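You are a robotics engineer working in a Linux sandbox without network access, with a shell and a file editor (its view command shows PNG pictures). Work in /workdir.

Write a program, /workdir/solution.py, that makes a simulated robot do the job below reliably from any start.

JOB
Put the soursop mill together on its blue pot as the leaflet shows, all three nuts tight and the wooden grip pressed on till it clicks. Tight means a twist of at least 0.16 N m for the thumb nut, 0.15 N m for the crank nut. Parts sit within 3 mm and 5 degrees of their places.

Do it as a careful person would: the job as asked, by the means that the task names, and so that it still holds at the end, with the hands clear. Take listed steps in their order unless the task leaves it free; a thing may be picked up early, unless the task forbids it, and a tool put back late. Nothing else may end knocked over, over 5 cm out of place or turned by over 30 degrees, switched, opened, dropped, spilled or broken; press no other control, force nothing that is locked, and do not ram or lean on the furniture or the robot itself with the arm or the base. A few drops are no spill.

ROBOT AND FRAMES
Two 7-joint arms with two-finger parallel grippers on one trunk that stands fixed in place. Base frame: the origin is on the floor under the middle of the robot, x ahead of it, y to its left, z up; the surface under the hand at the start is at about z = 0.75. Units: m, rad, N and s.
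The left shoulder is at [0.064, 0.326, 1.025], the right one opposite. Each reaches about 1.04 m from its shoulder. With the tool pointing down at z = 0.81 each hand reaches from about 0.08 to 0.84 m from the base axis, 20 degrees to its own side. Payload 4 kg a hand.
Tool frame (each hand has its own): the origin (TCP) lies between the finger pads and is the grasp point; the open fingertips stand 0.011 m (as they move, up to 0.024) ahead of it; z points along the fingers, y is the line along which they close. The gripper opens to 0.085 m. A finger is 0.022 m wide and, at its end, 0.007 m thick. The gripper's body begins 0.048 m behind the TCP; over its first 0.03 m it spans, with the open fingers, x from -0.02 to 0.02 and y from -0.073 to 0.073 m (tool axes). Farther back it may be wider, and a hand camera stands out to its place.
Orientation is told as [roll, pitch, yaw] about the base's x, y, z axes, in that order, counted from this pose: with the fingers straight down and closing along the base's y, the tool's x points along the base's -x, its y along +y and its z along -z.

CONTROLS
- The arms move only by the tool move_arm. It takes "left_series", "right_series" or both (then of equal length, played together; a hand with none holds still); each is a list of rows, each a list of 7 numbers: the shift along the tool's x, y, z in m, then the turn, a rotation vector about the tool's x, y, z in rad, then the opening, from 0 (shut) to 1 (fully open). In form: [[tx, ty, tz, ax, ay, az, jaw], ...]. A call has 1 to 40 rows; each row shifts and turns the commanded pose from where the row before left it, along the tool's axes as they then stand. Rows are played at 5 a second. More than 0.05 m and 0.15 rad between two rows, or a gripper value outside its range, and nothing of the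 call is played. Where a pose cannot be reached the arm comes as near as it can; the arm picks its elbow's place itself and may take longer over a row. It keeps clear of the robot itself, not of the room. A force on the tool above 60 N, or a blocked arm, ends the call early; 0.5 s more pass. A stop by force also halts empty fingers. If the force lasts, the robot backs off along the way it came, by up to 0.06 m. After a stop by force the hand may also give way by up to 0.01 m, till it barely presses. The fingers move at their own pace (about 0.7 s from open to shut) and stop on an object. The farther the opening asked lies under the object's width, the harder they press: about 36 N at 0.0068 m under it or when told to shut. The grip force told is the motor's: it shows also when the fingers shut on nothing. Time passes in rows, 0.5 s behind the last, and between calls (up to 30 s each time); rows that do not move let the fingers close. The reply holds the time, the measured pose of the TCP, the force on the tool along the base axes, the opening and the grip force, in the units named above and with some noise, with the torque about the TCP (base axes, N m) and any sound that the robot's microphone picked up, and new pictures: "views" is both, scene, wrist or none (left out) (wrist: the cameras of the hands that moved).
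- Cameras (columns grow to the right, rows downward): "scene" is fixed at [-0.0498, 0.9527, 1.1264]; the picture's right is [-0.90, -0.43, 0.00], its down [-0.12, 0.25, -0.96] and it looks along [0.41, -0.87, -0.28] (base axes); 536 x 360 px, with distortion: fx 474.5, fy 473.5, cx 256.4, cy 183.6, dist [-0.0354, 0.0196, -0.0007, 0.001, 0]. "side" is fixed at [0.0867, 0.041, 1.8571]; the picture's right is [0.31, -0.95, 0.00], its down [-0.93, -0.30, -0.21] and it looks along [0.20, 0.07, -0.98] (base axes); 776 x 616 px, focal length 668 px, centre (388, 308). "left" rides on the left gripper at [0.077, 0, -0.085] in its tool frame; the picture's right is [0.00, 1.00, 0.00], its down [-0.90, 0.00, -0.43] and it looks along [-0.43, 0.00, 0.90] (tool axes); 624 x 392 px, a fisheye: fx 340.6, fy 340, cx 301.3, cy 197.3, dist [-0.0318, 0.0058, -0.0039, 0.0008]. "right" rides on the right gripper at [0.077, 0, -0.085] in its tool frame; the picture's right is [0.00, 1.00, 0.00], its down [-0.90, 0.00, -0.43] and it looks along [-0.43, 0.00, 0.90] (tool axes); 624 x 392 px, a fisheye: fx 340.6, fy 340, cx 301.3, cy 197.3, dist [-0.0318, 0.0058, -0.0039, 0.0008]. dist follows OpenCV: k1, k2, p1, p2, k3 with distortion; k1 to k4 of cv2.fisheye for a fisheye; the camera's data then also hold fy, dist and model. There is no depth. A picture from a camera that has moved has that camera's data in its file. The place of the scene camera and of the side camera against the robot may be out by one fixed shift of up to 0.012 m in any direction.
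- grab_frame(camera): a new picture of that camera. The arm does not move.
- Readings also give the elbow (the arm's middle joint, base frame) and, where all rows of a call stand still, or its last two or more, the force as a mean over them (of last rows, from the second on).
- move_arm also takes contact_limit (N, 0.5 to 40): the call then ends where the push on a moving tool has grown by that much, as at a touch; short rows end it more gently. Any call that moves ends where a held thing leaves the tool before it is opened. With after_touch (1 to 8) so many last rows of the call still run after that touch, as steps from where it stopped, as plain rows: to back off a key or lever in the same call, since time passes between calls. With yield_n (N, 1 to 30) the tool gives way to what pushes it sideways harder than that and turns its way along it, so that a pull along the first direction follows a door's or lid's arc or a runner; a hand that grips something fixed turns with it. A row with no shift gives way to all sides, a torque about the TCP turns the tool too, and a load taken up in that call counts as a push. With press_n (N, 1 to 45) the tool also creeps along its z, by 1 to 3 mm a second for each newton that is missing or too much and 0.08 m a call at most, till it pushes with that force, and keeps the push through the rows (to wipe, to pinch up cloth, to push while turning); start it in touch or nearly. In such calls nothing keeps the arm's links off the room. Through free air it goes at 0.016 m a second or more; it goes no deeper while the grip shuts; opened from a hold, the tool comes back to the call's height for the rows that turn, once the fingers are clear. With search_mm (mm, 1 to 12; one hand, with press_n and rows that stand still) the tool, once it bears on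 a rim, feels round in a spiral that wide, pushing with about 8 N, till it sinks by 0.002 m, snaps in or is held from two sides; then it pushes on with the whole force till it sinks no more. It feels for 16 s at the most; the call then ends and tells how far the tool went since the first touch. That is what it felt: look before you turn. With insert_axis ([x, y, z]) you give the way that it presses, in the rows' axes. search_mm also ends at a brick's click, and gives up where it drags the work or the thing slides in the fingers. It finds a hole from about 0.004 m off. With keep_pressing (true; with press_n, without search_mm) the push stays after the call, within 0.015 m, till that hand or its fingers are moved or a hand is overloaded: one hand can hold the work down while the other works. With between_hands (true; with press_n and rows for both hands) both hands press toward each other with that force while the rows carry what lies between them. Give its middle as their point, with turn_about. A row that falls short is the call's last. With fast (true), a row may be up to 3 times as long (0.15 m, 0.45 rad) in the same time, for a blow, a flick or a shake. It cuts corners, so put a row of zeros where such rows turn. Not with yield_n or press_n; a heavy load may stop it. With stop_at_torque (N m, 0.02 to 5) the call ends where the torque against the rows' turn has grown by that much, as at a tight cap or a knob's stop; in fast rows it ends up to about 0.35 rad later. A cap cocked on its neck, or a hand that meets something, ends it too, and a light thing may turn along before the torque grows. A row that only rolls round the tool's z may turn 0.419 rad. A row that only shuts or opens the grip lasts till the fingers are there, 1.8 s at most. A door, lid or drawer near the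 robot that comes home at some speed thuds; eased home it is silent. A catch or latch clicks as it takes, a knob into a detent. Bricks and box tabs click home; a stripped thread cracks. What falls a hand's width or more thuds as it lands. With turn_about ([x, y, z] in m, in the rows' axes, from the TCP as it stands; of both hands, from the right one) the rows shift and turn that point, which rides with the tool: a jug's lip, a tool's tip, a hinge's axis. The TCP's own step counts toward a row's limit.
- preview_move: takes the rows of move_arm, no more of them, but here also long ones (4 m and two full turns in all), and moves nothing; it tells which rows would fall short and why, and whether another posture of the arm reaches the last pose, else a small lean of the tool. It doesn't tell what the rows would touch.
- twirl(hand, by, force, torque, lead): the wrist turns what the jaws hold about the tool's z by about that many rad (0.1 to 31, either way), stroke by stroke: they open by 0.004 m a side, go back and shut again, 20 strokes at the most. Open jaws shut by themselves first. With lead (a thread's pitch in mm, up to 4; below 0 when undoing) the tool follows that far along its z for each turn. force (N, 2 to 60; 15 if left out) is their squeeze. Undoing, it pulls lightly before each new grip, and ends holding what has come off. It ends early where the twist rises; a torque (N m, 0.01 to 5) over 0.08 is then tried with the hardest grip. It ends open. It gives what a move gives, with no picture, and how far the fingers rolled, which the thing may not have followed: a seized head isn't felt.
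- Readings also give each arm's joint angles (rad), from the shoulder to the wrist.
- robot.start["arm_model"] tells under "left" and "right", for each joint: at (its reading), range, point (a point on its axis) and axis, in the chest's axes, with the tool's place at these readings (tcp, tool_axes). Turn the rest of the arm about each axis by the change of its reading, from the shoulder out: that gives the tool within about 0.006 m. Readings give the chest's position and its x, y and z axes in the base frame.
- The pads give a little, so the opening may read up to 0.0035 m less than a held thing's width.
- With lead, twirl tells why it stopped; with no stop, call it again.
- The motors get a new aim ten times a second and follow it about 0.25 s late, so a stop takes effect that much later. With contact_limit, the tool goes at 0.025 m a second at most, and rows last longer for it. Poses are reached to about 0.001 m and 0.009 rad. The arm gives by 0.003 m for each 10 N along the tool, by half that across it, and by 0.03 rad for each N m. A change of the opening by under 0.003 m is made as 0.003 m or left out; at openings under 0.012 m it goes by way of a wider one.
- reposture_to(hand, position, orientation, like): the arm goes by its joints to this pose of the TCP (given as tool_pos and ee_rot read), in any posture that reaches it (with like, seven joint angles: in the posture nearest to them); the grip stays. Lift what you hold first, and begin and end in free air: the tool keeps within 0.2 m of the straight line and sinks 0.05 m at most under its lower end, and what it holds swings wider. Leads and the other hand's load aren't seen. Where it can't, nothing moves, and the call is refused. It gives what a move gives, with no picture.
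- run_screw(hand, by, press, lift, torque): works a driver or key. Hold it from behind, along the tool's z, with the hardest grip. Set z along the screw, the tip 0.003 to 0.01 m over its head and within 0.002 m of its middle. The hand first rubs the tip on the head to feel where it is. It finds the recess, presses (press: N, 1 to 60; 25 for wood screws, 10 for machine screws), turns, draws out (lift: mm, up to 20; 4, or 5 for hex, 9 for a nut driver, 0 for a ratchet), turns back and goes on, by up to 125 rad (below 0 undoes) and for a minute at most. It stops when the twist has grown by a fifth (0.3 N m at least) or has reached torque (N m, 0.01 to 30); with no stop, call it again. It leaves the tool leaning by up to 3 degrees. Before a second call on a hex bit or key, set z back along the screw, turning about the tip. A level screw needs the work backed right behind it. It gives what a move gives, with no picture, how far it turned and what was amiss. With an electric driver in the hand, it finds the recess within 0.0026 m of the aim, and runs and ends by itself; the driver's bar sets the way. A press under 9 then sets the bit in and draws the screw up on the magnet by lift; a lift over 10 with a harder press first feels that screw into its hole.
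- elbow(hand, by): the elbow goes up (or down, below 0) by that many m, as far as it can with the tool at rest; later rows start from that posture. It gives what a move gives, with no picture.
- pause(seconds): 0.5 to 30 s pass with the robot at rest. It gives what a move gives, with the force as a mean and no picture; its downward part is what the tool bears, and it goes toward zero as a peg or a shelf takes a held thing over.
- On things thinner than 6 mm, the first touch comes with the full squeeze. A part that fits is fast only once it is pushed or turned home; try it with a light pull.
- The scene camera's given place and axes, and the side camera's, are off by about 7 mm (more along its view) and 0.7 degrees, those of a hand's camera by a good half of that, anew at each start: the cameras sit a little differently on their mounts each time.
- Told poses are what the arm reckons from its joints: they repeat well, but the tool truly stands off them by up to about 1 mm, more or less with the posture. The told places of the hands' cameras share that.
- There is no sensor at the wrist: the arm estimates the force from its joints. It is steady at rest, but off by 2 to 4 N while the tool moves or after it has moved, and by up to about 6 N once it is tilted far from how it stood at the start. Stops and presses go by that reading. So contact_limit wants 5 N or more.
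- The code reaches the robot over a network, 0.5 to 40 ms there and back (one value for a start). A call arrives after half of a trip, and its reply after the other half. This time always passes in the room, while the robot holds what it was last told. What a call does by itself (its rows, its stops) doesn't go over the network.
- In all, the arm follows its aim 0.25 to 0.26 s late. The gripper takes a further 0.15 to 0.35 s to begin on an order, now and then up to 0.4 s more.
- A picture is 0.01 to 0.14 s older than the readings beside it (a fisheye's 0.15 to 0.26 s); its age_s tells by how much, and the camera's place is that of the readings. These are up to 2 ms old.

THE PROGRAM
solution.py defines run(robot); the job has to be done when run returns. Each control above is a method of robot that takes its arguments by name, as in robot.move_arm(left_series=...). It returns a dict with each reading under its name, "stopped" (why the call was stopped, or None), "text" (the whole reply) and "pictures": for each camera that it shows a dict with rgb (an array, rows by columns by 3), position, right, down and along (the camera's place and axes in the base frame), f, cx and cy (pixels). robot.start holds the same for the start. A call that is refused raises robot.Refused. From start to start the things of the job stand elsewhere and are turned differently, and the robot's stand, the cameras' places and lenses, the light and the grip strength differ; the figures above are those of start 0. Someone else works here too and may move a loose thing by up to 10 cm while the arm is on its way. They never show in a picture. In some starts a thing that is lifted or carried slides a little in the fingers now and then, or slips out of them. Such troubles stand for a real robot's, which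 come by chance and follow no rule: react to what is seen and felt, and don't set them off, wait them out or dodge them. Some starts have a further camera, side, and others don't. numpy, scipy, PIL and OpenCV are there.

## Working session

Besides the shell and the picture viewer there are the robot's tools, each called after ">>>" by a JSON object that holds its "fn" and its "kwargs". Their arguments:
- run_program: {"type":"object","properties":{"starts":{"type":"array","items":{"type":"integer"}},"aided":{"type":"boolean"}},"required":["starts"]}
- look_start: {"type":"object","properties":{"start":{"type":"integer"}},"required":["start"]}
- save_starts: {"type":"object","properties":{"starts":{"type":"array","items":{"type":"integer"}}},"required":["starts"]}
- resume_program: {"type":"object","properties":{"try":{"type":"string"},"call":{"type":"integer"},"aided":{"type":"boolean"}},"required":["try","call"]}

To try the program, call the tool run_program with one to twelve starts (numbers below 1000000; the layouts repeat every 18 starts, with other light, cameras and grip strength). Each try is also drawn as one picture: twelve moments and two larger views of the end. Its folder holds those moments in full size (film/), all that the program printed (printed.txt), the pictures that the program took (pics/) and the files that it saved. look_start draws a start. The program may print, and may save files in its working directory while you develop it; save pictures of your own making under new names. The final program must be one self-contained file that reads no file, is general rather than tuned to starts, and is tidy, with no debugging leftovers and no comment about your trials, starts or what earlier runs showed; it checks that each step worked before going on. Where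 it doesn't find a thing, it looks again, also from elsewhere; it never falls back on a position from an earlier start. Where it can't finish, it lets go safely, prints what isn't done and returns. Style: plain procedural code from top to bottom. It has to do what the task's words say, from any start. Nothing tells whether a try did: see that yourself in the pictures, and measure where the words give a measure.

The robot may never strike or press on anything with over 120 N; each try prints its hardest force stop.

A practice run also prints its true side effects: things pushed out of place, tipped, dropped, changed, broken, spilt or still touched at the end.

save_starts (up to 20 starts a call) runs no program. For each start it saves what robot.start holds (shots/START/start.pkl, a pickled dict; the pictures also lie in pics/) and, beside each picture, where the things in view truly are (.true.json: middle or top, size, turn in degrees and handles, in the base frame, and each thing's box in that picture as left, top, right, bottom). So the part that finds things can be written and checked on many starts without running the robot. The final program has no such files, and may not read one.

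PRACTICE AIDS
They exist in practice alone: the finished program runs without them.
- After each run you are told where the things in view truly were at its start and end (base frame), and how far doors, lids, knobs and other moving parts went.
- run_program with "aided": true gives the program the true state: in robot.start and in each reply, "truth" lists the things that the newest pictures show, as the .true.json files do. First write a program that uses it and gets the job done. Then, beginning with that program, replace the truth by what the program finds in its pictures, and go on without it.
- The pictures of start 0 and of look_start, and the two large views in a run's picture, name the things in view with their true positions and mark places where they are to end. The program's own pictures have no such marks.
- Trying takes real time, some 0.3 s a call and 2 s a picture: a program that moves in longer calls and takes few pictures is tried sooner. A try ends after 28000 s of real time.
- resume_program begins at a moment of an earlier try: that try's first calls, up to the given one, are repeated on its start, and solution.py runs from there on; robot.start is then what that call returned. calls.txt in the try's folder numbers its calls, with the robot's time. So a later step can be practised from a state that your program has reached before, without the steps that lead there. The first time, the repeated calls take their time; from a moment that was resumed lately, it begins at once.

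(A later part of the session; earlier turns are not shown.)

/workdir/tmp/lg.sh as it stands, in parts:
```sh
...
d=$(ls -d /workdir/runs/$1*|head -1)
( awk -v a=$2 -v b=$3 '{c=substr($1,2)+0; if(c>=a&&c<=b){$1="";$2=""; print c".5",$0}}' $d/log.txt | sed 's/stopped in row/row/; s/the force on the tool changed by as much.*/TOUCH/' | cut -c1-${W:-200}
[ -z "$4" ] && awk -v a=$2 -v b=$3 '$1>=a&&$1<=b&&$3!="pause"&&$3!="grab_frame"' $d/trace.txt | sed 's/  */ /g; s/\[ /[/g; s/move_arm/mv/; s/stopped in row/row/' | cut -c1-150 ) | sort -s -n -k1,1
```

>>> {"fn": "run_program", "kwargs": {"starts": [83,87,98,81,79,86,78,72,74,66,71,89], "aided": true}}

```text
start 83: the program ran to its end; ended at 1188 s after 704 calls; force stops 0; side effects: none; picture: runs/040_start83/film.png
truly, at the start (base frame, m): enamel catch pot middle [0.458, 0.059, 0.785], turned -71.0 degrees; mill hopper middle [0.55, 0.39, 0.799], turned -102.0 degrees; sieve disc middle [0.383, 0.291, 0.768], turned -88.0 degrees; red paddle rotor middle [0.59, -0.398, 0.808], turned 4.0 degrees; coil spring middle [0.419, -0.12, 0.761], turned 46.0 degrees; brass bush middle [0.467, -0.272, 0.763], turned -137.0 degrees; bridge bar middle [0.398, -0.278, 0.771], turned -88.0 degrees; crank arm middle [0.338, -0.201, 0.768], turned -91.0 degrees; thumb nut middle [0.401, 0.477, 0.766], turned 169.0 degrees; thumb nut middle [0.64, 0.22, 0.761], turned -111.0 degrees; crank nut middle [0.63, -0.283, 0.767], turned 107.0 degrees; wooden crank grip middle [0.481, -0.204, 0.771], turned -115.0 degrees; soursop mill parts board middle [0.508, -0.274, 0.764], turned -88.0 degrees; soursop mill parts board middle [0.475, 0.354, 0.754], turned -88.0 degrees; soursop mill leaflet middle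 [0.773, 0.107, 0.883], turned -91.0 degrees
truly, at the end (base frame, m): enamel catch pot middle [0.458, 0.059, 0.785], turned -71.0 degrees; mill hopper middle [0.458, 0.059, 0.841], turned -110.0 degrees; sieve disc middle [0.458, 0.059, 0.814], turned -98.0 degrees; red paddle rotor middle [0.458, 0.059, 0.861], turned 75.0 degrees; coil spring middle [0.459, 0.059, 0.845], turned 115.0 degrees; brass bush middle [0.458, 0.059, 0.861], turned -173.0 degrees; bridge bar middle [0.458, 0.06, 0.869], turned 70.0 degrees; crank arm middle [0.338, -0.201, 0.768], turned -91.0 degrees; thumb nut middle [0.374, 0.447, 0.766], turned -33.0 degrees; thumb nut middle [0.64, 0.22, 0.761], turned -111.0 degrees; crank nut middle [0.63, -0.283, 0.767], turned 107.0 degrees; wooden crank grip middle [0.572, -0.2, 0.779], turned -137.0 degrees; soursop mill parts board middle [0.508, -0.274, 0.764], turned -88.0 degrees; soursop mill parts board middle [0.475, 0.354, 0.754], turned -88.0 degrees
Trouble: the sieve slipped out of the fingers.
Trouble: the first thumb nut slipped out of the fingers.
Trouble: there is no way to take the first thumb nut.
Trouble: there is no way to take the first thumb nut.
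Trouble: there is no way to take the first thumb nut.
Trouble: there is no way to take the first thumb nut.
Trouble: there is no way to take the first thumb nut.
Trouble: there is no way to take the first thumb nut.
Trouble: there is no way to take the first thumb nut.
Not done: first thumb nut, second thumb nut, crank, crank nut, grip.

start 87: the program ran to its end; ended at 2656 s after 1201 calls; force stops 0; side effects: none; picture: runs/040_start87/film.png
truly, at the start (base frame, m): enamel catch pot middle [0.567, -0.018, 0.785], turned -180.0 degrees; mill hopper middle [0.516, 0.365, 0.799], turned -103.0 degrees; sieve disc middle [0.373, 0.101, 0.767], turned 110.0 degrees; red paddle rotor middle [0.634, -0.455, 0.8], turned 82.0 degrees; coil spring middle [0.459, -0.246, 0.758], turned -180.0 degrees; brass bush middle [0.607, -0.262, 0.76], turned 142.0 degrees; bridge bar middle [0.342, -0.397, 0.771], turned -89.0 degrees; crank arm middle [0.598, -0.296, 0.773], turned 29.0 degrees; thumb nut middle [0.375, 0.368, 0.766], turned -144.0 degrees; thumb nut middle [0.356, 0.318, 0.766], turned 79.0 degrees; crank nut middle [0.478, -0.389, 0.767], turned 98.0 degrees; wooden crank grip middle [0.426, -0.475, 0.771], turned -61.0 degrees; soursop mill parts board middle [0.452, -0.396, 0.764], turned -89.0 degrees; soursop mill parts board middle [0.509, 0.251, 0.754], turned -86.0 degrees; soursop mill leaflet middle [0.793, -0.039, 0.883], turned -90.0 degrees
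truly, at the end (base frame, m): enamel catch pot middle [0.572, -0.017, 0.785], turned 178.0 degrees; mill hopper middle [0.572, -0.018, 0.841], turned 66.0 degrees; sieve disc middle [0.572, -0.018, 0.814], turned 98.0 degrees; red paddle rotor middle [0.572, -0.018, 0.861], turned 66.0 degrees; coil spring middle [0.572, -0.018, 0.845], turned 46.0 degrees; brass bush middle [0.572, -0.018, 0.861], turned 142.0 degrees; bridge bar middle [0.572, -0.018, 0.869], turned 66.0 degrees; crank arm middle [0.583, 0.008, 0.905], turned 65.0 degrees; thumb nut middle [0.535, -0.1, 0.88], turned 115.0 degrees; thumb nut middle [0.609, 0.064, 0.88], turned 63.0 degrees; crank nut middle [0.572, -0.017, 0.911], turned 63.0 degrees; wooden crank grip middle [0.595, 0.033, 0.923], turned -65.0 degrees; soursop mill parts board middle [0.452, -0.396, 0.764], turned -89.0 degrees
Trouble: the spring does not go down onto its seat.
The mill is together.

start 98: the program ran to its end; ended at 2507 s after 1082 calls; force stops 0; side effects: none; picture: runs/040_start98/film.png
truly, at the start (base frame, m): enamel catch pot middle [0.557, 0.14, 0.785], turned 15.0 degrees; mill hopper middle [0.581, 0.379, 0.799], turned 90.0 degrees; sieve disc middle [0.332, 0.252, 0.765], turned 135.0 degrees; red paddle rotor middle [0.608, -0.38, 0.8], turned -3.0 degrees; coil spring middle [0.407, -0.069, 0.761], turned -178.0 degrees; brass bush middle [0.486, -0.319, 0.763], turned -109.0 degrees; bridge bar middle [0.367, -0.235, 0.771], turned -86.0 degrees; crank arm middle [0.46, -0.279, 0.768], turned 23.0 degrees; thumb nut middle [0.353, 0.477, 0.762], turned 96.0 degrees; thumb nut middle [0.438, 0.513, 0.766], turned 21.0 degrees; crank nut middle [0.587, -0.109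, 0.767], turned 179.0 degrees; wooden crank grip middle [0.619, -0.229, 0.771], turned 36.0 degrees; soursop mill parts board middle [0.476, -0.228, 0.764], turned -86.0 degrees; soursop mill parts board middle [0.51, 0.407, 0.754], turned -95.0 degrees
truly, at the end (base frame, m): enamel catch pot middle [0.557, 0.139, 0.785], turned 15.0 degrees; mill hopper middle [0.556, 0.139, 0.841], turned -97.0 degrees; sieve disc middle [0.557, 0.14, 0.814], turned 123.0 degrees; red paddle rotor middle [0.557, 0.14, 0.861], turned 83.0 degrees; coil spring middle [0.556, 0.141, 0.845], turned 173.0 degrees; brass bush middle [0.556, 0.141, 0.861], turned -148.0 degrees; bridge bar middle [0.556, 0.14, 0.869], turned 83.0 degrees; crank arm middle [0.56, 0.168, 0.905], turned 82.0 degrees; thumb nut middle [0.546, 0.049, 0.88], turned -9.0 degrees; thumb nut middle [0.567, 0.228, 0.88], turned 9.0 degrees; crank nut middle [0.557, 0.141, 0.911], turned 109.0 degrees; wooden crank grip middle [0.564, 0.196, 0.923], turned 0.0 degrees; soursop mill parts board middle [0.51, 0.407, 0.754], turned -95.0 degrees; soursop mill parts board middle [0.476, -0.228, 0.764], turned -86.0 degrees
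Trouble: the fingers missed the end of the bar.
The mill is together.

start 81: the program crashed; ended at 2555 s after 1132 calls; force stops 0; side effects: mill rotor is still touched; picture: runs/040_start81/film.png
truly, at the start (base frame, m): enamel catch pot middle [0.379, 0.042, 0.785], turned 157.0 degrees; mill hopper middle [0.568, 0.404, 0.799], turned -16.0 degrees; sieve disc middle [0.319, 0.271, 0.768], turned -16.0 degrees; red paddle rotor middle [0.418, -0.432, 0.801], turned -28.0 degrees; coil spring middle [0.574, -0.152, 0.769], turned 140.0 degrees; brass bush middle [0.362, -0.402, 0.759], turned 180.0 degrees; bridge bar middle [0.315, -0.251, 0.771], turned -98.0 degrees; crank arm middle [0.44, -0.125, 0.772], turned 56.0 degrees; thumb nut middle [0.302, 0.381, 0.766], turned 62.0 degrees; thumb nut middle [0.36, 0.48, 0.761], turned 31.0 degrees; crank nut middle [0.55, -0.259, 0.767], turned -41.0 degrees; wooden crank grip middle [0.424, -0.266, 0.771], turned -156.0 degrees; soursop mill parts board middle [0.424, -0.266, 0.764], turned -98.0 degrees; soursop mill parts board middle [0.444, 0.335, 0.754], turned -90.0 degrees; soursop mill leaflet middle [0.751, 0.006, 0.883], turned -95.0 degrees
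truly, at the end (base frame, m): enamel catch pot middle [0.376, 0.038, 0.785], turned 154.0 degrees; mill hopper middle [0.375, 0.038, 0.841], turned 59.0 degrees; sieve disc middle [0.375, 0.037, 0.814], turned -10.0 degrees; red paddle rotor middle [0.375, 0.038, 0.861], turned -117.0 degrees; coil spring middle [0.375, 0.038, 0.845], turned 137.0 degrees; brass bush middle [0.376, 0.039, 0.861], turned 111.0 degrees; bridge bar middle [0.375, 0.038, 0.869], turned -121.0 degrees; crank arm middle [0.387, 0.065, 0.904], turned 62.0 degrees; thumb nut middle [0.421, 0.115, 0.88], turned 43.0 degrees; thumb nut middle [0.328, -0.039, 0.88], turned -85.0 degrees; crank nut middle [0.374, 0.041, 0.911], turned -75.0 degrees; wooden crank grip middle [0.499, -0.188, 0.779], turned 2.0 degrees; soursop mill parts board middle [0.444, 0.335, 0.754], turned -90.0 degrees; soursop mill parts board middle [0.424, -0.266, 0.764], turned -98.0 degrees; soursop mill leaflet middle [0.751, 0.006, 0.883], turned -95.0 degrees
Trouble: the grip slipped out of the fingers.
Trouble: the bush slipped out of the fingers.
Trouble: the crank does not go down onto its seat.
Traceback (most recent call last):
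  File "solution.py", line 1970, in run
    try: _run(Proxy(robot))
         ~~~~^^^^^^^^^^^^^^
  File "solution.py", line 1870, in run
    while lacking and any(attempt(advance, lacking[0]) for _ in range(8)):
                      ~~~^^^^^^^^^^^^^^^^^^^^^^^^^^^^^^^^^^^^^^^^^^^^^^^^
  File "solution.py", line 1870, in <genexpr>
    while lacking and any(attempt(advance, lacking[0]) for _ in range(8)):
                          ~~~~~~~^^^^^^^^^^^^^^^^^^^^^
  File "solution.py", line 1858, in attempt
    return step(*arguments)
  File "solution.py", line 1932, in g
    try: r=f(*a,**k)
           ~^^^^^^^^
  File "solution.py", line 1812, in advance
    tighten(hand, name, seat)
    ~~~~~~~^^^^^^^^^^^^^^^^^^
  File "solution.py", line 1762, in tighten
    screw_down(turner, name, seat)
    ~~~~~~~~~~^^^^^^^^^^^^^^^^^^^^
  File "solution.py", line 2006, in screw_down
    try: return _screw(hand,name,seat)
                ~~~~~~^^^^^^^^^^^^^^^^
  File "solution.py", line 1743, in screw_down
    glide(hand, down_at([*tool(hand)[:2, 3], height], azimuth(-tool(hand)[:3, 0])))
    ~~~~~^^^^^^^^^^^^^^^^^^^^^^^^^^^^^^^^^^^^^^^^^^^^^^^^^^^^^^^^^^^^^^^^^^^^^^^^^^
  File "solution.py", line 653, in glide
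    rest()
    ~~~~^^
  File "solution.py", line 645, in rest
    note(S.robot.pause(seconds=seconds))
         ~~~~~~~~~~~~~^^^^^^^^^^^^^^^^^
  File "solution.py", line 1894, in f
    if time.time()-D.t0>D.limit: raise SystemError('dev wall-clock guard')
                                 ^^^^^^^^^^^^^^^^^^^^^^^^^^^^^^^^^^^^^^^^^
SystemError: dev wall-clock guard

start 79: the program crashed; ended at 2628 s after 1076 calls; force stops 0; side effects: none; picture: runs/040_start79/film.png
truly, at the start (base frame, m): enamel catch pot middle [0.604, -0.033, 0.785], turned 157.0 degrees; mill hopper middle [0.674, 0.348, 0.799], turned 53.0 degrees; sieve disc middle [0.448, 0.152, 0.768], turned -160.0 degrees; red paddle rotor middle [0.697, -0.42, 0.808], turned 69.0 degrees; coil spring middle [0.483, -0.432, 0.769], turned -4.0 degrees; brass bush middle [0.589, -0.496, 0.763], turned 125.0 degrees; bridge bar middle [0.461, -0.344, 0.771], turned -101.0 degrees; crank arm middle [0.403, -0.352, 0.77], turned 96.0 degrees; thumb nut middle [0.46, 0.327, 0.766], turned -80.0 degrees; thumb nut middle [0.502, 0.326, 0.766], turned -13.0 degrees; crank nut middle [0.517, -0.363, 0.767], turned -11.0 degrees; wooden crank grip middle [0.693, -0.333, 0.771], turned -129.0 degrees; soursop mill parts board middle [0.57, -0.364, 0.764], turned -101.0 degrees; soursop mill parts board middle [0.586, 0.253, 0.754], turned -80.0 degrees
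truly, at the end (base frame, m): enamel catch pot middle [0.604, -0.034, 0.785], turned 157.0 degrees; mill hopper middle [0.603, -0.034, 0.841], turned -110.0 degrees; sieve disc middle [0.603, -0.035, 0.814], turned -170.0 degrees; red paddle rotor middle [0.604, -0.035, 0.861], turned 72.0 degrees; coil spring middle [0.604, -0.035, 0.845], turned 12.0 degrees; brass bush middle [0.604, -0.034, 0.861], turned 118.0 degrees; bridge bar middle [0.604, -0.035, 0.869], turned -110.0 degrees; crank arm middle [0.613, -0.008, 0.904], turned 70.0 degrees; thumb nut middle [0.572, -0.119, 0.88], turned -168.0 degrees; thumb nut middle [0.634, 0.05, 0.88], turned -31.0 degrees; crank nut middle [0.604, -0.034, 0.911], turned -35.0 degrees; wooden crank grip middle [0.623, 0.019, 0.923], turned -15.0 degrees; soursop mill leaflet middle [0.88, -0.037, 0.883], turned -89.0 degrees; soursop mill parts board middle [0.586, 0.253, 0.754], turned -80.0 degrees; soursop mill parts board middle [0.57, -0.364, 0.764], turned -101.0 degrees
Trouble: the fingers missed the end of the bar.
Trouble: the fingers missed the end of the bar.
Trouble: the fingers missed the end of the bar.
Trouble: the fingers missed the end of the bar.
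Trouble: the fingers missed the end of the bar.
Trouble: the fingers missed the end of the bar.
Traceback (most recent call last):
  File "solution.py", line 1970, in run
    try: _run(Proxy(robot))
         ~~~~^^^^^^^^^^^^^^
  File "solution.py", line 1870, in run
    while lacking and any(attempt(advance, lacking[0]) for _ in range(8)):
                      ~~~^^^^^^^^^^^^^^^^^^^^^^^^^^^^^^^^^^^^^^^^^^^^^^^^
  File "solution.py", line 1870, in <genexpr>
    while lacking and any(attempt(advance, lacking[0]) for _ in range(8)):
                          ~~~~~~~^^^^^^^^^^^^^^^^^^^^^
  File "solution.py", line 1858, in attempt
    return step(*arguments)
  File "solution.py", line 1932, in g
    try: r=f(*a,**k)
           ~^^^^^^^^
  File "solution.py", line 1790, in advance
    views = view_seat(hand, name)
  File "solution.py", line 1544, in view_seat
    views = circle(hand, np.r_[point[:2], max(point[2], 0.845)], 0.2 if point[2] < 0.87 else 0.16)
  File "solution.py", line 836, in circle
    return look_at(hand, target, [(yaw, CAMERA_SLANT) for yaw in yaws], distance)
  File "solution.py", line 824, in look_at
    if way_is_clear(hand, [T], 0.015) and travel(hand, T):
                                          ~~~~~~^^^^^^^^^
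  File "solution.py", line 707, in travel
    glide(hand, goal)
    ~~~~~^^^^^^^^^^^^
  File "solution.py", line 653, in glide
    rest()
    ~~~~^^
  File "solution.py", line 645, in rest
    note(S.robot.pause(seconds=seconds))
         ~~~~~~~~~~~~~^^^^^^^^^^^^^^^^^
  File "solution.py", line 1894, in f
    if time.time()-D.t0>D.limit: raise SystemError('dev wall-clock guard')
                                 ^^^^^^^^^^^^^^^^^^^^^^^^^^^^^^^^^^^^^^^^^
SystemError: dev wall-clock guard

start 86: the program ran to its end; ended at 2714 s after 1193 calls; force stops 0; side effects: none; picture: runs/040_start86/film.png
truly, at the start (base frame, m): enamel catch pot middle [0.496, 0.053, 0.785], turned -63.0 degrees; mill hopper middle [0.551, 0.284, 0.799], turned 165.0 degrees; sieve disc middle [0.335, 0.28, 0.768], turned 154.0 degrees; red paddle rotor middle [0.528, -0.403, 0.809], turned 127.0 degrees; coil spring middle [0.344, -0.347, 0.769], turned -169.0 degrees; brass bush middle [0.428, -0.347, 0.763], turned -79.0 degrees; bridge bar middle [0.382, -0.293, 0.771], turned -85.0 degrees; crank arm middle [0.622, -0.254, 0.773], turned -172.0 degrees; thumb nut middle [0.4, 0.471, 0.766], turned -63.0 degrees; thumb nut middle [0.314, 0.442, 0.761], turned -116.0 degrees; crank nut middle [0.577, -0.156, 0.767], turned 167.0 degrees; wooden crank grip middle [0.628, -0.335, 0.771], turned 153.0 degrees; soursop mill parts board middle [0.492, -0.284, 0.764], turned -85.0 degrees; soursop mill parts board middle [0.478, 0.357, 0.754], turned -90.0 degrees
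truly, at the end (base frame, m): enamel catch pot middle [0.496, 0.052, 0.785], turned -63.0 degrees; mill hopper middle [0.495, 0.052, 0.841], turned 71.0 degrees; sieve disc middle [0.496, 0.051, 0.814], turned 146.0 degrees; red paddle rotor middle [0.497, 0.052, 0.861], turned 70.0 degrees; coil spring middle [0.497, 0.051, 0.845], turned -173.0 degrees; brass bush middle [0.497, 0.052, 0.861], turned -91.0 degrees; bridge bar middle [0.496, 0.052, 0.869], turned 71.0 degrees; crank arm middle [0.507, 0.079, 0.905], turned 69.0 degrees; thumb nut middle [0.525, 0.137, 0.88], turned -81.0 degrees; thumb nut middle [0.465, -0.033, 0.88], turned 65.0 degrees; crank nut middle [0.497, 0.053, 0.911], turned 127.0 degrees; wooden crank grip middle [0.517, 0.105, 0.922], turned 114.0 degrees; soursop mill parts board middle [0.492, -0.284, 0.764], turned -85.0 degrees; soursop mill parts board middle [0.478, 0.357, 0.754], turned -90.0 degrees
Trouble: the hopper slipped out of the fingers.
Trouble: the fingers missed the end of the bar.
Trouble: the fingers missed the end of the bar.
Trouble: the second thumb nut slipped out of the fingers.
The mill is together.

start 78: the program ran to its end; ended at 1843 s after 1123 calls; force stops 0; side effects: none; picture: runs/040_start78/film.png
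truly, at the start (base frame, m): enamel catch pot middle [0.529, 0.101, 0.785], turned -33.0 degrees; mill hopper middle [0.531, 0.422, 0.799], turned 77.0 degrees; sieve disc middle [0.36, 0.342, 0.768], turned -88.0 degrees; red paddle rotor middle [0.627, -0.307, 0.809], turned 85.0 degrees; coil spring middle [0.649, -0.227, 0.758], turned 91.0 degrees; brass bush middle [0.63, -0.069, 0.755], turned 4.0 degrees; bridge bar middle [0.364, -0.24, 0.771], turned -87.0 degrees; crank arm middle [0.466, -0.357, 0.773], turned 0.0 degrees; thumb nut middle [0.366, 0.532, 0.766], turned -167.0 degrees; thumb nut middle [0.342, 0.481, 0.766], turned 71.0 degrees; crank nut middle [0.422, -0.07, 0.759], turned -83.0 degrees; wooden crank grip middle [0.579, -0.15, 0.771], turned 37.0 degrees; soursop mill parts board middle [0.473, -0.235, 0.764], turned -87.0 degrees; soursop mill parts board middle [0.452, 0.406, 0.754], turned -88.0 degrees
truly, at the end (base frame, m): enamel catch pot middle [0.529, 0.1, 0.785], turned -33.0 degrees; mill hopper middle [0.53, 0.1, 0.841], turned -102.0 degrees; sieve disc middle [0.53, 0.099, 0.814], turned -90.0 degrees; red paddle rotor middle [0.531, 0.1, 0.861], turned 83.0 degrees; coil spring middle [0.531, 0.1, 0.845], turned 101.0 degrees; brass bush middle [0.531, 0.099, 0.861], turned -18.0 degrees; bridge bar middle [0.55, 0.13, 0.869], turned 113.0 degrees; crank arm middle [0.466, -0.357, 0.773], turned 0.0 degrees; thumb nut middle [0.366, 0.532, 0.766], turned -167.0 degrees; thumb nut middle [0.342, 0.481, 0.766], turned 71.0 degrees; crank nut middle [0.422, -0.07, 0.759], turned -83.0 degrees; wooden crank grip middle [0.571, -0.139, 0.779], turned -52.0 degrees; soursop mill parts board middle [0.452, 0.406,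 0.754], turned -88.0 degrees; soursop mill parts board middle [0.473, -0.235, 0.764], turned -87.0 degrees
Trouble: there is no way to take the spring.
Trouble: there is no way to take the spring.
Trouble: there is no way to take the spring.
Trouble: the hopper has slid in the fingers.
Trouble: the hopper slipped out of the fingers.
Trouble: the mill was not found.
Trouble: the rotor slipped out of the fingers.
Trouble: there is no way to take the spring.
Trouble: there is no way to take the spring.
Trouble: there is no way to take the spring.
Trouble: the bush slipped out of the fingers.
Trouble: DEV DROP bar.
Trouble: there is no way to take the bar.
Trouble: there is no way to take the bar.
Trouble: there is no way to take the bar.
Trouble: there is no way to take the bar.
Trouble: there is no way to take the bar.
Trouble: there is no way to take the bar.
Trouble: there is no way to take the bar.
Not done: bar, first thumb nut, second thumb nut, crank, crank nut, grip.

start 72: the program ran to its end; ended at 1110 s after 665 calls; force stops 0; side effects: none; picture: runs/040_start72/film.png
truly, at the start (base frame, m): enamel catch pot middle [0.478, 0.113, 0.785], turned 172.0 degrees; mill hopper middle [0.494, 0.443, 0.799], turned -99.0 degrees; sieve disc middle [0.292, 0.277, 0.768], turned 52.0 degrees; red paddle rotor middle [0.551, -0.276, 0.808], turned -111.0 degrees; coil spring middle [0.558, -0.181, 0.769], turned 8.0 degrees; brass bush middle [0.425, -0.328, 0.763], turned -13.0 degrees; bridge bar middle [0.306, -0.209, 0.771], turned -90.0 degrees; crank arm middle [0.422, -0.274, 0.773], turned 82.0 degrees; thumb nut middle [0.463, 0.287, 0.766], turned -164.0 degrees; thumb nut middle [0.358, 0.509, 0.766], turned 67.0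 degrees; crank nut middle [0.318, -0.064, 0.762], turned -164.0 degrees; wooden crank grip middle [0.524, -0.142, 0.771], turned -150.0 degrees; soursop mill parts board middle [0.416, -0.21, 0.764], turned -90.0 degrees; soursop mill parts board middle [0.428, 0.374, 0.754], turned -96.0 degrees; soursop mill leaflet middle [0.742, 0.043, 0.883], turned -84.0 degrees
truly, at the end (base frame, m): enamel catch pot middle [0.479, 0.113, 0.785], turned 172.0 degrees; mill hopper middle [0.48, 0.114, 0.841], turned -103.0 degrees; sieve disc middle [0.479, 0.113, 0.814], turned 49.0 degrees; red paddle rotor middle [0.479, 0.114, 0.861], turned -98.0 degrees; coil spring middle [0.479, 0.114, 0.845], turned 5.0 degrees; brass bush middle [0.479, 0.113, 0.861], turned 43.0 degrees; bridge bar middle [0.444, 0.113, 0.875], turned -120.0 degrees; crank arm middle [0.422, -0.274, 0.773], turned 82.0 degrees; thumb nut middle [0.463, 0.287, 0.766], turned -164.0 degrees; thumb nut middle [0.358, 0.509, 0.766], turned 67.0 degrees; crank nut middle [0.318, -0.064, 0.762], turned -164.0 degrees; wooden crank grip middle [0.5, -0.117, 0.779], turned -20.0 degrees; soursop mill parts board middle [0.428, 0.374, 0.754], turned -96.0 degrees; soursop mill parts board middle [0.416, -0.21, 0.764], turned -90.0 degrees
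Trouble: the grip slipped out of the fingers.
Trouble: DEV DROP bar.
Trouble: there is no way to take the bar.
Trouble: there is no way to take the bar.
Trouble: there is no way to take the bar.
Trouble: there is no way to take the bar.
Trouble: there is no way to take the bar.
Trouble: there is no way to take the bar.
Trouble: there is no way to take the bar.
Not done: bar, first thumb nut, second thumb nut, crank, crank nut, grip.

start 74: the program ran to its end; ended at 1124 s after 650 calls; force stops 0; side effects: none; picture: runs/040_start74/film.png
truly, at the start (base frame, m): enamel catch pot middle [0.589, 0.036, 0.785], turned 135.0 degrees; mill hopper middle [0.587, 0.354, 0.799], turned -89.0 degrees; sieve disc middle [0.418, 0.242, 0.768], turned 107.0 degrees; red paddle rotor middle [0.68, -0.358, 0.804], turned 107.0 degrees; coil spring middle [0.678, -0.229, 0.769], turned 125.0 degrees; brass bush middle [0.557, -0.218, 0.763], turned -63.0 degrees; bridge bar middle [0.415, -0.262, 0.771], turned -90.0 degrees; crank arm middle [0.597, -0.207, 0.773], turned -121.0 degrees; thumb nut middle [0.382, 0.436, 0.766], turned 30.0 degrees; thumb nut middle [0.449, 0.471, 0.766], turned -119.0 degrees; crank nut middle [0.665, -0.142, 0.767], turned -121.0 degrees; wooden crank grip middle [0.578, -0.442, 0.763], turned 146.0 degrees; soursop mill parts board middle [0.525, -0.262, 0.764], turned -90.0 degrees; soursop mill parts board middle [0.527, 0.353, 0.754], turned -89.0 degrees
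truly, at the end (base frame, m): enamel catch pot middle [0.589, 0.036, 0.785], turned 135.0 degrees; mill hopper middle [0.588, 0.035, 0.841], turned 75.0 degrees; sieve disc middle [0.589, 0.036, 0.814], turned 106.0 degrees; red paddle rotor middle [0.59, 0.036, 0.861], turned 80.0 degrees; coil spring middle [0.59, 0.036, 0.845], turned 129.0 degrees; brass bush middle [0.589, 0.036, 0.861], turned -55.0 degrees; bridge bar middle [0.597, -0.015, 0.86], turned -59.0 degrees; crank arm middle [0.597, -0.207, 0.773], turned -121.0 degrees; thumb nut middle [0.382, 0.436, 0.766], turned 30.0 degrees; thumb nut middle [0.449, 0.471, 0.766], turned -119.0 degrees; crank nut middle [0.665, -0.142, 0.767], turned -121.0 degrees; wooden crank grip middle [0.536, -0.369, 0.779], turned 167.0 degrees; soursop mill parts board middle [0.525, -0.262, 0.764], turned -90.0 degrees
Trouble: DEV DROP bar.
Trouble: there is no way to take the bar.
Trouble: there is no way to take the bar.
Trouble: there is no way to take the bar.
Trouble: there is no way to take the bar.
Trouble: there is no way to take the bar.
Trouble: there is no way to take the bar.
Trouble: there is no way to take the bar.
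Not done: bar, first thumb nut, second thumb nut, crank, crank nut, grip.

start 66: the program ran to its end; ended at 1215 s after 724 calls; force stops 0; side effects: none; picture: runs/040_start66/film.png
truly, at the start (base frame, m): enamel catch pot middle [0.397, 0.047, 0.785], turned 156.0 degrees; mill hopper middle [0.516, 0.377, 0.799], turned -73.0 degrees; sieve disc middle [0.302, 0.259, 0.768], turned 43.0 degrees; red paddle rotor middle [0.44, -0.382, 0.805], turned -107.0 degrees; coil spring middle [0.441, -0.272, 0.769], turned 135.0 degrees; brass bush middle [0.27, -0.175, 0.763], turned -67.0 degrees; bridge bar middle [0.318, -0.253, 0.771], turned -85.0 degrees; crank arm middle [0.42, -0.168, 0.773], turned 101.0 degrees; thumb nut middle [0.316, 0.475, 0.766], turned 16.0 degrees; thumb nut middle [0.337, 0.421, 0.766], turned -145.0 degrees; crank nut middle [0.277, -0.11, 0.762], turned 56.0 degrees; wooden crank grip middle [0.539, -0.274, 0.771], turned 128.0 degrees; soursop mill parts board middle [0.428, -0.243, 0.764], turned -85.0 degrees; soursop mill parts board middle [0.439, 0.35, 0.754], turned -88.0 degrees; soursop mill leaflet middle [0.736, 0.021, 0.883], turned -88.0 degrees
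truly, at the end (base frame, m): enamel catch pot middle [0.397, 0.047, 0.785], turned 156.0 degrees; mill hopper middle [0.398, 0.047, 0.841], turned -116.0 degrees; sieve disc middle [0.398, 0.047, 0.814], turned 49.0 degrees; red paddle rotor middle [0.397, 0.047, 0.861], turned -110.0 degrees; coil spring middle [0.398, 0.047, 0.845], turned 127.0 degrees; brass bush middle [0.398, 0.047, 0.861], turned -69.0 degrees; bridge bar middle [0.398, 0.047, 0.869], turned -116.0 degrees; crank arm middle [0.42, -0.168, 0.773], turned 101.0 degrees; thumb nut middle [0.316, 0.475, 0.766], turned 16.0 degrees; thumb nut middle [0.337, 0.421, 0.766], turned -145.0 degrees; crank nut middle [0.277, -0.11, 0.762], turned 56.0 degrees; wooden crank grip middle [0.536, -0.211, 0.779], turned -15.0 degrees; soursop mill parts board middle [0.428, -0.243, 0.764], turned -85.0 degrees; soursop mill parts board middle [0.439, 0.35, 0.754], turned -88.0 degrees
Trouble: DEV DROP bar.
Trouble: there is no way to take the bar.
Trouble: there is no way to take the bar.
Trouble: there is no way to take the bar.
Trouble: there is no way to take the bar.
Trouble: there is no way to take the bar.
Trouble: there is no way to take the bar.
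Not done: bar, first thumb nut, second thumb nut, crank, crank nut, grip.

start 71: the program ran to its end; ended at 2205 s after 1027 calls; force stops 0; side effects: none; picture: runs/040_start71/film.png
truly, at the start (base frame, m): enamel catch pot middle [0.638, 0.036, 0.785], turned 10.0 degrees; mill hopper middle [0.665, 0.459, 0.799], turned -27.0 degrees; sieve disc middle [0.443, 0.245, 0.768], turned 130.0 degrees; red paddle rotor middle [0.72, -0.296, 0.809], turned -174.0 degrees; coil spring middle [0.586, -0.294, 0.769], turned 4.0 degrees; brass bush middle [0.647, -0.241, 0.763], turned -169.0 degrees; bridge bar middle [0.48, -0.303, 0.771], turned -81.0 degrees; crank arm middle [0.591, -0.203, 0.776], turned 31.0 degrees; thumb nut middle [0.496, 0.47, 0.766], turned 45.0 degrees; thumb nut middle [0.504, 0.419, 0.766], turned 69.0 degrees; crank nut middle [0.711, -0.179, 0.767], turned -19.0 degrees; wooden crank grip middle [0.61, -0.353, 0.771], turned -171.0 degrees; soursop mill parts board middle [0.584, 0.352, 0.754], turned -86.0 degrees; soursop mill parts board middle [0.589, -0.286, 0.764], turned -81.0 degrees; soursop mill leaflet middle [0.872, 0.106, 0.883], turned -88.0 degrees
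truly, at the end (base frame, m): enamel catch pot middle [0.639, 0.036, 0.785], turned 10.0 degrees; mill hopper middle [0.64, 0.035, 0.841], turned -102.0 degrees; sieve disc middle [0.64, 0.035, 0.814], turned 132.0 degrees; red paddle rotor middle [0.64, 0.035, 0.861], turned -97.0 degrees; coil spring middle [0.639, 0.036, 0.845], turned -66.0 degrees; brass bush middle [0.64, 0.036, 0.861], turned -180.0 degrees; bridge bar middle [0.64, 0.035, 0.869], turned 78.0 degrees; crank arm middle [0.681, 0.037, 0.843], turned 107.0 degrees; thumb nut middle [0.658, 0.123, 0.88], turned 36.0 degrees; thumb nut middle [0.621, -0.053, 0.88], turned -55.0 degrees; crank nut middle [0.711, -0.179, 0.767], turned -19.0 degrees; wooden crank grip middle [0.463, -0.115, 0.771], turned -1.0 degrees
Trouble: DEV DROP crank.
Trouble: there is no way to take the crank.
Trouble: there is no way to take the crank.
Trouble: there is no way to take the crank.
Trouble: there is no way to take the crank.
Trouble: there is no way to take the crank.
Trouble: there is no way to take the crank.
Trouble: there is no way to take the crank.
Not done: crank, crank nut, grip.

start 89: the program ran to its end; ended at 2938 s after 1495 calls; force stops 0; side effects: none; picture: runs/040_start89/film.png
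truly, at the start (base frame, m): enamel catch pot middle [0.638, 0.036, 0.785], turned 10.0 degrees; mill hopper middle [0.665, 0.459, 0.799], turned -27.0 degrees; sieve disc middle [0.443, 0.245, 0.768], turned 130.0 degrees; red paddle rotor middle [0.72, -0.296, 0.809], turned -174.0 degrees; coil spring middle [0.586, -0.294, 0.769], turned 4.0 degrees; brass bush middle [0.647, -0.241, 0.763], turned -169.0 degrees; bridge bar middle [0.48, -0.303, 0.771], turned -81.0 degrees; crank arm middle [0.591, -0.203, 0.776], turned 31.0 degrees; thumb nut middle [0.496, 0.47, 0.766], turned 45.0 degrees; thumb nut middle [0.504, 0.419, 0.766], turned 69.0 degrees; crank nut middle [0.711, -0.179, 0.767], turned -19.0 degrees; wooden crank grip middle [0.61, -0.353, 0.771], turned -171.0 degrees; soursop mill parts board middle [0.589, -0.286, 0.764], turned -81.0 degrees; soursop mill parts board middle [0.584, 0.352, 0.754], turned -86.0 degrees
truly, at the end (base frame, m): enamel catch pot middle [0.639, 0.035, 0.785], turned 9.0 degrees; mill hopper middle [0.639, 0.034, 0.841], turned -104.0 degrees; sieve disc middle [0.64, 0.034, 0.814], turned 136.0 degrees; red paddle rotor middle [0.64, 0.034, 0.861], turned -103.0 degrees; coil spring middle [0.64, 0.033, 0.845], turned -70.0 degrees; brass bush middle [0.64, 0.034, 0.861], turned 180.0 degrees; bridge bar middle [0.639, 0.034, 0.869], turned -104.0 degrees; crank arm middle [0.647, 0.062, 0.905], turned 75.0 degrees; thumb nut middle [0.661, 0.121, 0.88], turned 75.0 degrees; thumb nut middle [0.616, -0.053, 0.88], turned -50.0 degrees; crank nut middle [0.64, 0.035, 0.911], turned -59.0 degrees; wooden crank grip middle [0.654, 0.089, 0.922], turned -134.0 degrees
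Trouble: the grip slipped out of the fingers.
Trouble: the hopper slipped out of the fingers.
Trouble: the hopper slipped out of the fingers.
Trouble: the bar slipped out of the fingers.
Trouble: the first thumb nut is no longer where it was.
Trouble: the second thumb nut slipped out of the fingers.
Trouble: the grip was not found.
The mill is together.
```

```bash
cd /workdir; for s in 87 98 81 79 86 71 89; do echo "== $s"; grep "NUT\|missed the end" runs/040_start$s/log.txt | sed 's/\[[0-9]* [0-9]*s\] NUT //; s/ thumb nut//; s/ base.*//; s/.*missed the end.*/MISS/' | awk '{ if ($2=="start"||$3=="start") printf "\n%s:", $1; else if ($1=="MISS") printf " MISS"; else { sub(/^(first|second|crank nut) tq /,""); sub(/rolled /,"r"); sub(/ None/,""); sub(/ STOP/,"!"); printf " |%s", substr($0,1,40) } }'; echo; done
```

```text
== 87

first: |0.1 r859 N+142 |0.1 r780 N-156 |0.1 r502! N-2 |0.16 r1! N+6 |0.22 r1! N+10 |0.28 r1! N+12 |0.34 r1! N+13 |0.42 r36! N+14 |0.28 r0! N+14 |0.28 r0! N+14
second: |0.1 r859 N+139 |0.1 r750 N+162 |0.1 r567! N+29 |0.16 r2! N+37 |0.22 r1! N+42 |0.28 r1! N+56 |0.34 r2! N+71 |0.42 r1! N+84 |0.28 r1! N+85 |0.28 r2! N+89
crank: |0.1 r859 N+133 |0.1 r790 N-156 |0.1 r502! N+12 |0.16 r2! N+18 |0.22 r2! N+24 |0.28 r2! N+29 |0.34 r7! N+32 |0.28 r2! N+33 |0.28 r2! N+33
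== 98
 MISS
first: |0.1 r859 N+142 |0.1 r790 N-147 |0.1 r475! N-1 |0.16 r1! N-5 |0.22 r2! N-1 |0.28 r1! N+4 |0.34 r2! N+9 |0.42 r2! N+13 |0.28 r0! N+13 |0.28 r0! N+14
second: |0.1 r859 N+138 |0.1 r720 N+138 |0.1 r579! N+10 |0.16 r2! N+11 |0.22 r16! N+33 |0.28 r2! N+52 |0.34 r1! N+71 |0.42 r16! N+96 |0.28 r1! N+100 |0.28 r0! N+102
crank: |0.1 r859 N+139 |0.1 r800 N-141 |0.1 r502! N+12 |0.16 r1! N+17 |0.22 r2! N+22 |0.28 r2! N+28 |0.34 r23! N+31 |0.28 r2! N+32 |0.28 r2! N+33
== 81

first: |0.1 r859 N+139 |0.1 r830 N-112 |0.1 r450! N-11 |0.16 r2! N-7 |0.22 r1! N-6 |0.28 r2! N+4 |0.34 r1! N+9 |0.42 r2! N+12 |0.28 r1! N+12 |0.28 r0! N+12
second: |0.1 r667 N-50 |0.1 r859 N+89 |0.1 r620! N+25 |0.16 r2! N+28 |0.22 r2! N+44 |0.28 r17! N+73 |0.34 r17! N+77 |0.42 r1! N+81 |0.28 r7! N+95 |0.28 r2! N+97
crank: |0.1 r859 N+139 |0.1 r840 N-101 |0.1 r451! N+13 |0.16 r2! N+19 |0.22 r2! N+25 |0.28 r2! N+29 |0.34 r8! N+33 |0.28 r8! N+33
== 79
 MISS MISS MISS MISS MISS MISS
first: |0.1 r859 N+140 |0.1 r780 N-162 |0.1 r502! N-8 |0.16 r2! N+3 |0.22 r1! N+5 |0.28 r2! N+7 |0.34 r1! N+7 |0.42 r57 N+8 |0.28 r2! N+8 |0.28 r30! N+9
second: |0.1 r859 N+138 |0.1 r750 N+167 |0.1 r553! N+12 |0.16 r2! N+22 |0.22 r26! N+56 |0.28 r57 N+69 |0.34 r2! N+75 |0.42 r2! N+86 |0.28 r1! N+86 |0.28 r57 N+88 |0.1 r1! N+88 |0.28 r57 N+89 |0.1 r0! N+89 |0.28 r1! N+90 |0.28 r1! N+89
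crank: |0.1 r859 N+142 |0.1 r780 N-151 |0.1 r501! N+10 |0.16 r2! N+16 |0.22 r2! N+23 |0.28 r2! N+28 |0.34 r17! N+40 |0.28 r2! N+44 |0.28 r2! N+47
== 86
 MISS MISS
first: |0.1 r859 N+138 |0.1 r810 N-132 |0.1 r476! N-5 |0.16 r1! N+3 |0.22 r21! N+7 |0.28 r2! N+8 |0.34 r1! N+10 |0.42 r57 N+11 |0.28 r1! N+11 |0.28 r1! N+11
second: |0.1 r859 N+140 |0.1 r750 N+170 |0.1 r553! N+15 |0.16 r45! N+51 |0.22 r1! N+54 |0.28 r1! N+64 |0.34 r2! N+71 |0.42 r2! N+85 |0.28 r1! N+89 |0.28 r2! N+91
crank: |0.1 r859 N+134 |0.1 r810 N-147 |0.1 r502! N+11 |0.16 r2! N+17 |0.22 r2! N+24 |0.28 r2! N+28 |0.34 r32! N+32 |0.28 r2! N+32 |0.28 r2! N+33
== 71

first: |0.1 r859 N+139 |0.1 r770 N-171 |0.1 r511! N-7 |0.28 r57 N+6 |0.1 r1! N+6 |0.28 r2! N+6 |0.28 r2! N+6
second: |0.1 r859 N+138 |0.1 r859 N-82 |0.1 r423! N+7 |0.28 r35! N+52 |0.28 r2! N+56
== 89

first: |0.1 r859 N+141 |0.1 r780 N-157 |0.1 r502! N-1 |0.28 r29! N+8 |0.28 r1! N+10
second: |0.1 r859 N+138 |0.1 r730 N+148 |0.1 r579! N+6 |0.28 r57 N+60 |0.1 r0! N+62 |0.28 r1! N+68 |0.28 r2! N+70
crank: |0.1 r859 N+141 |0.1 r780 N-156 |0.1 r502! N+12 |0.28 r17! N+25 |0.28 r2! N+30
```

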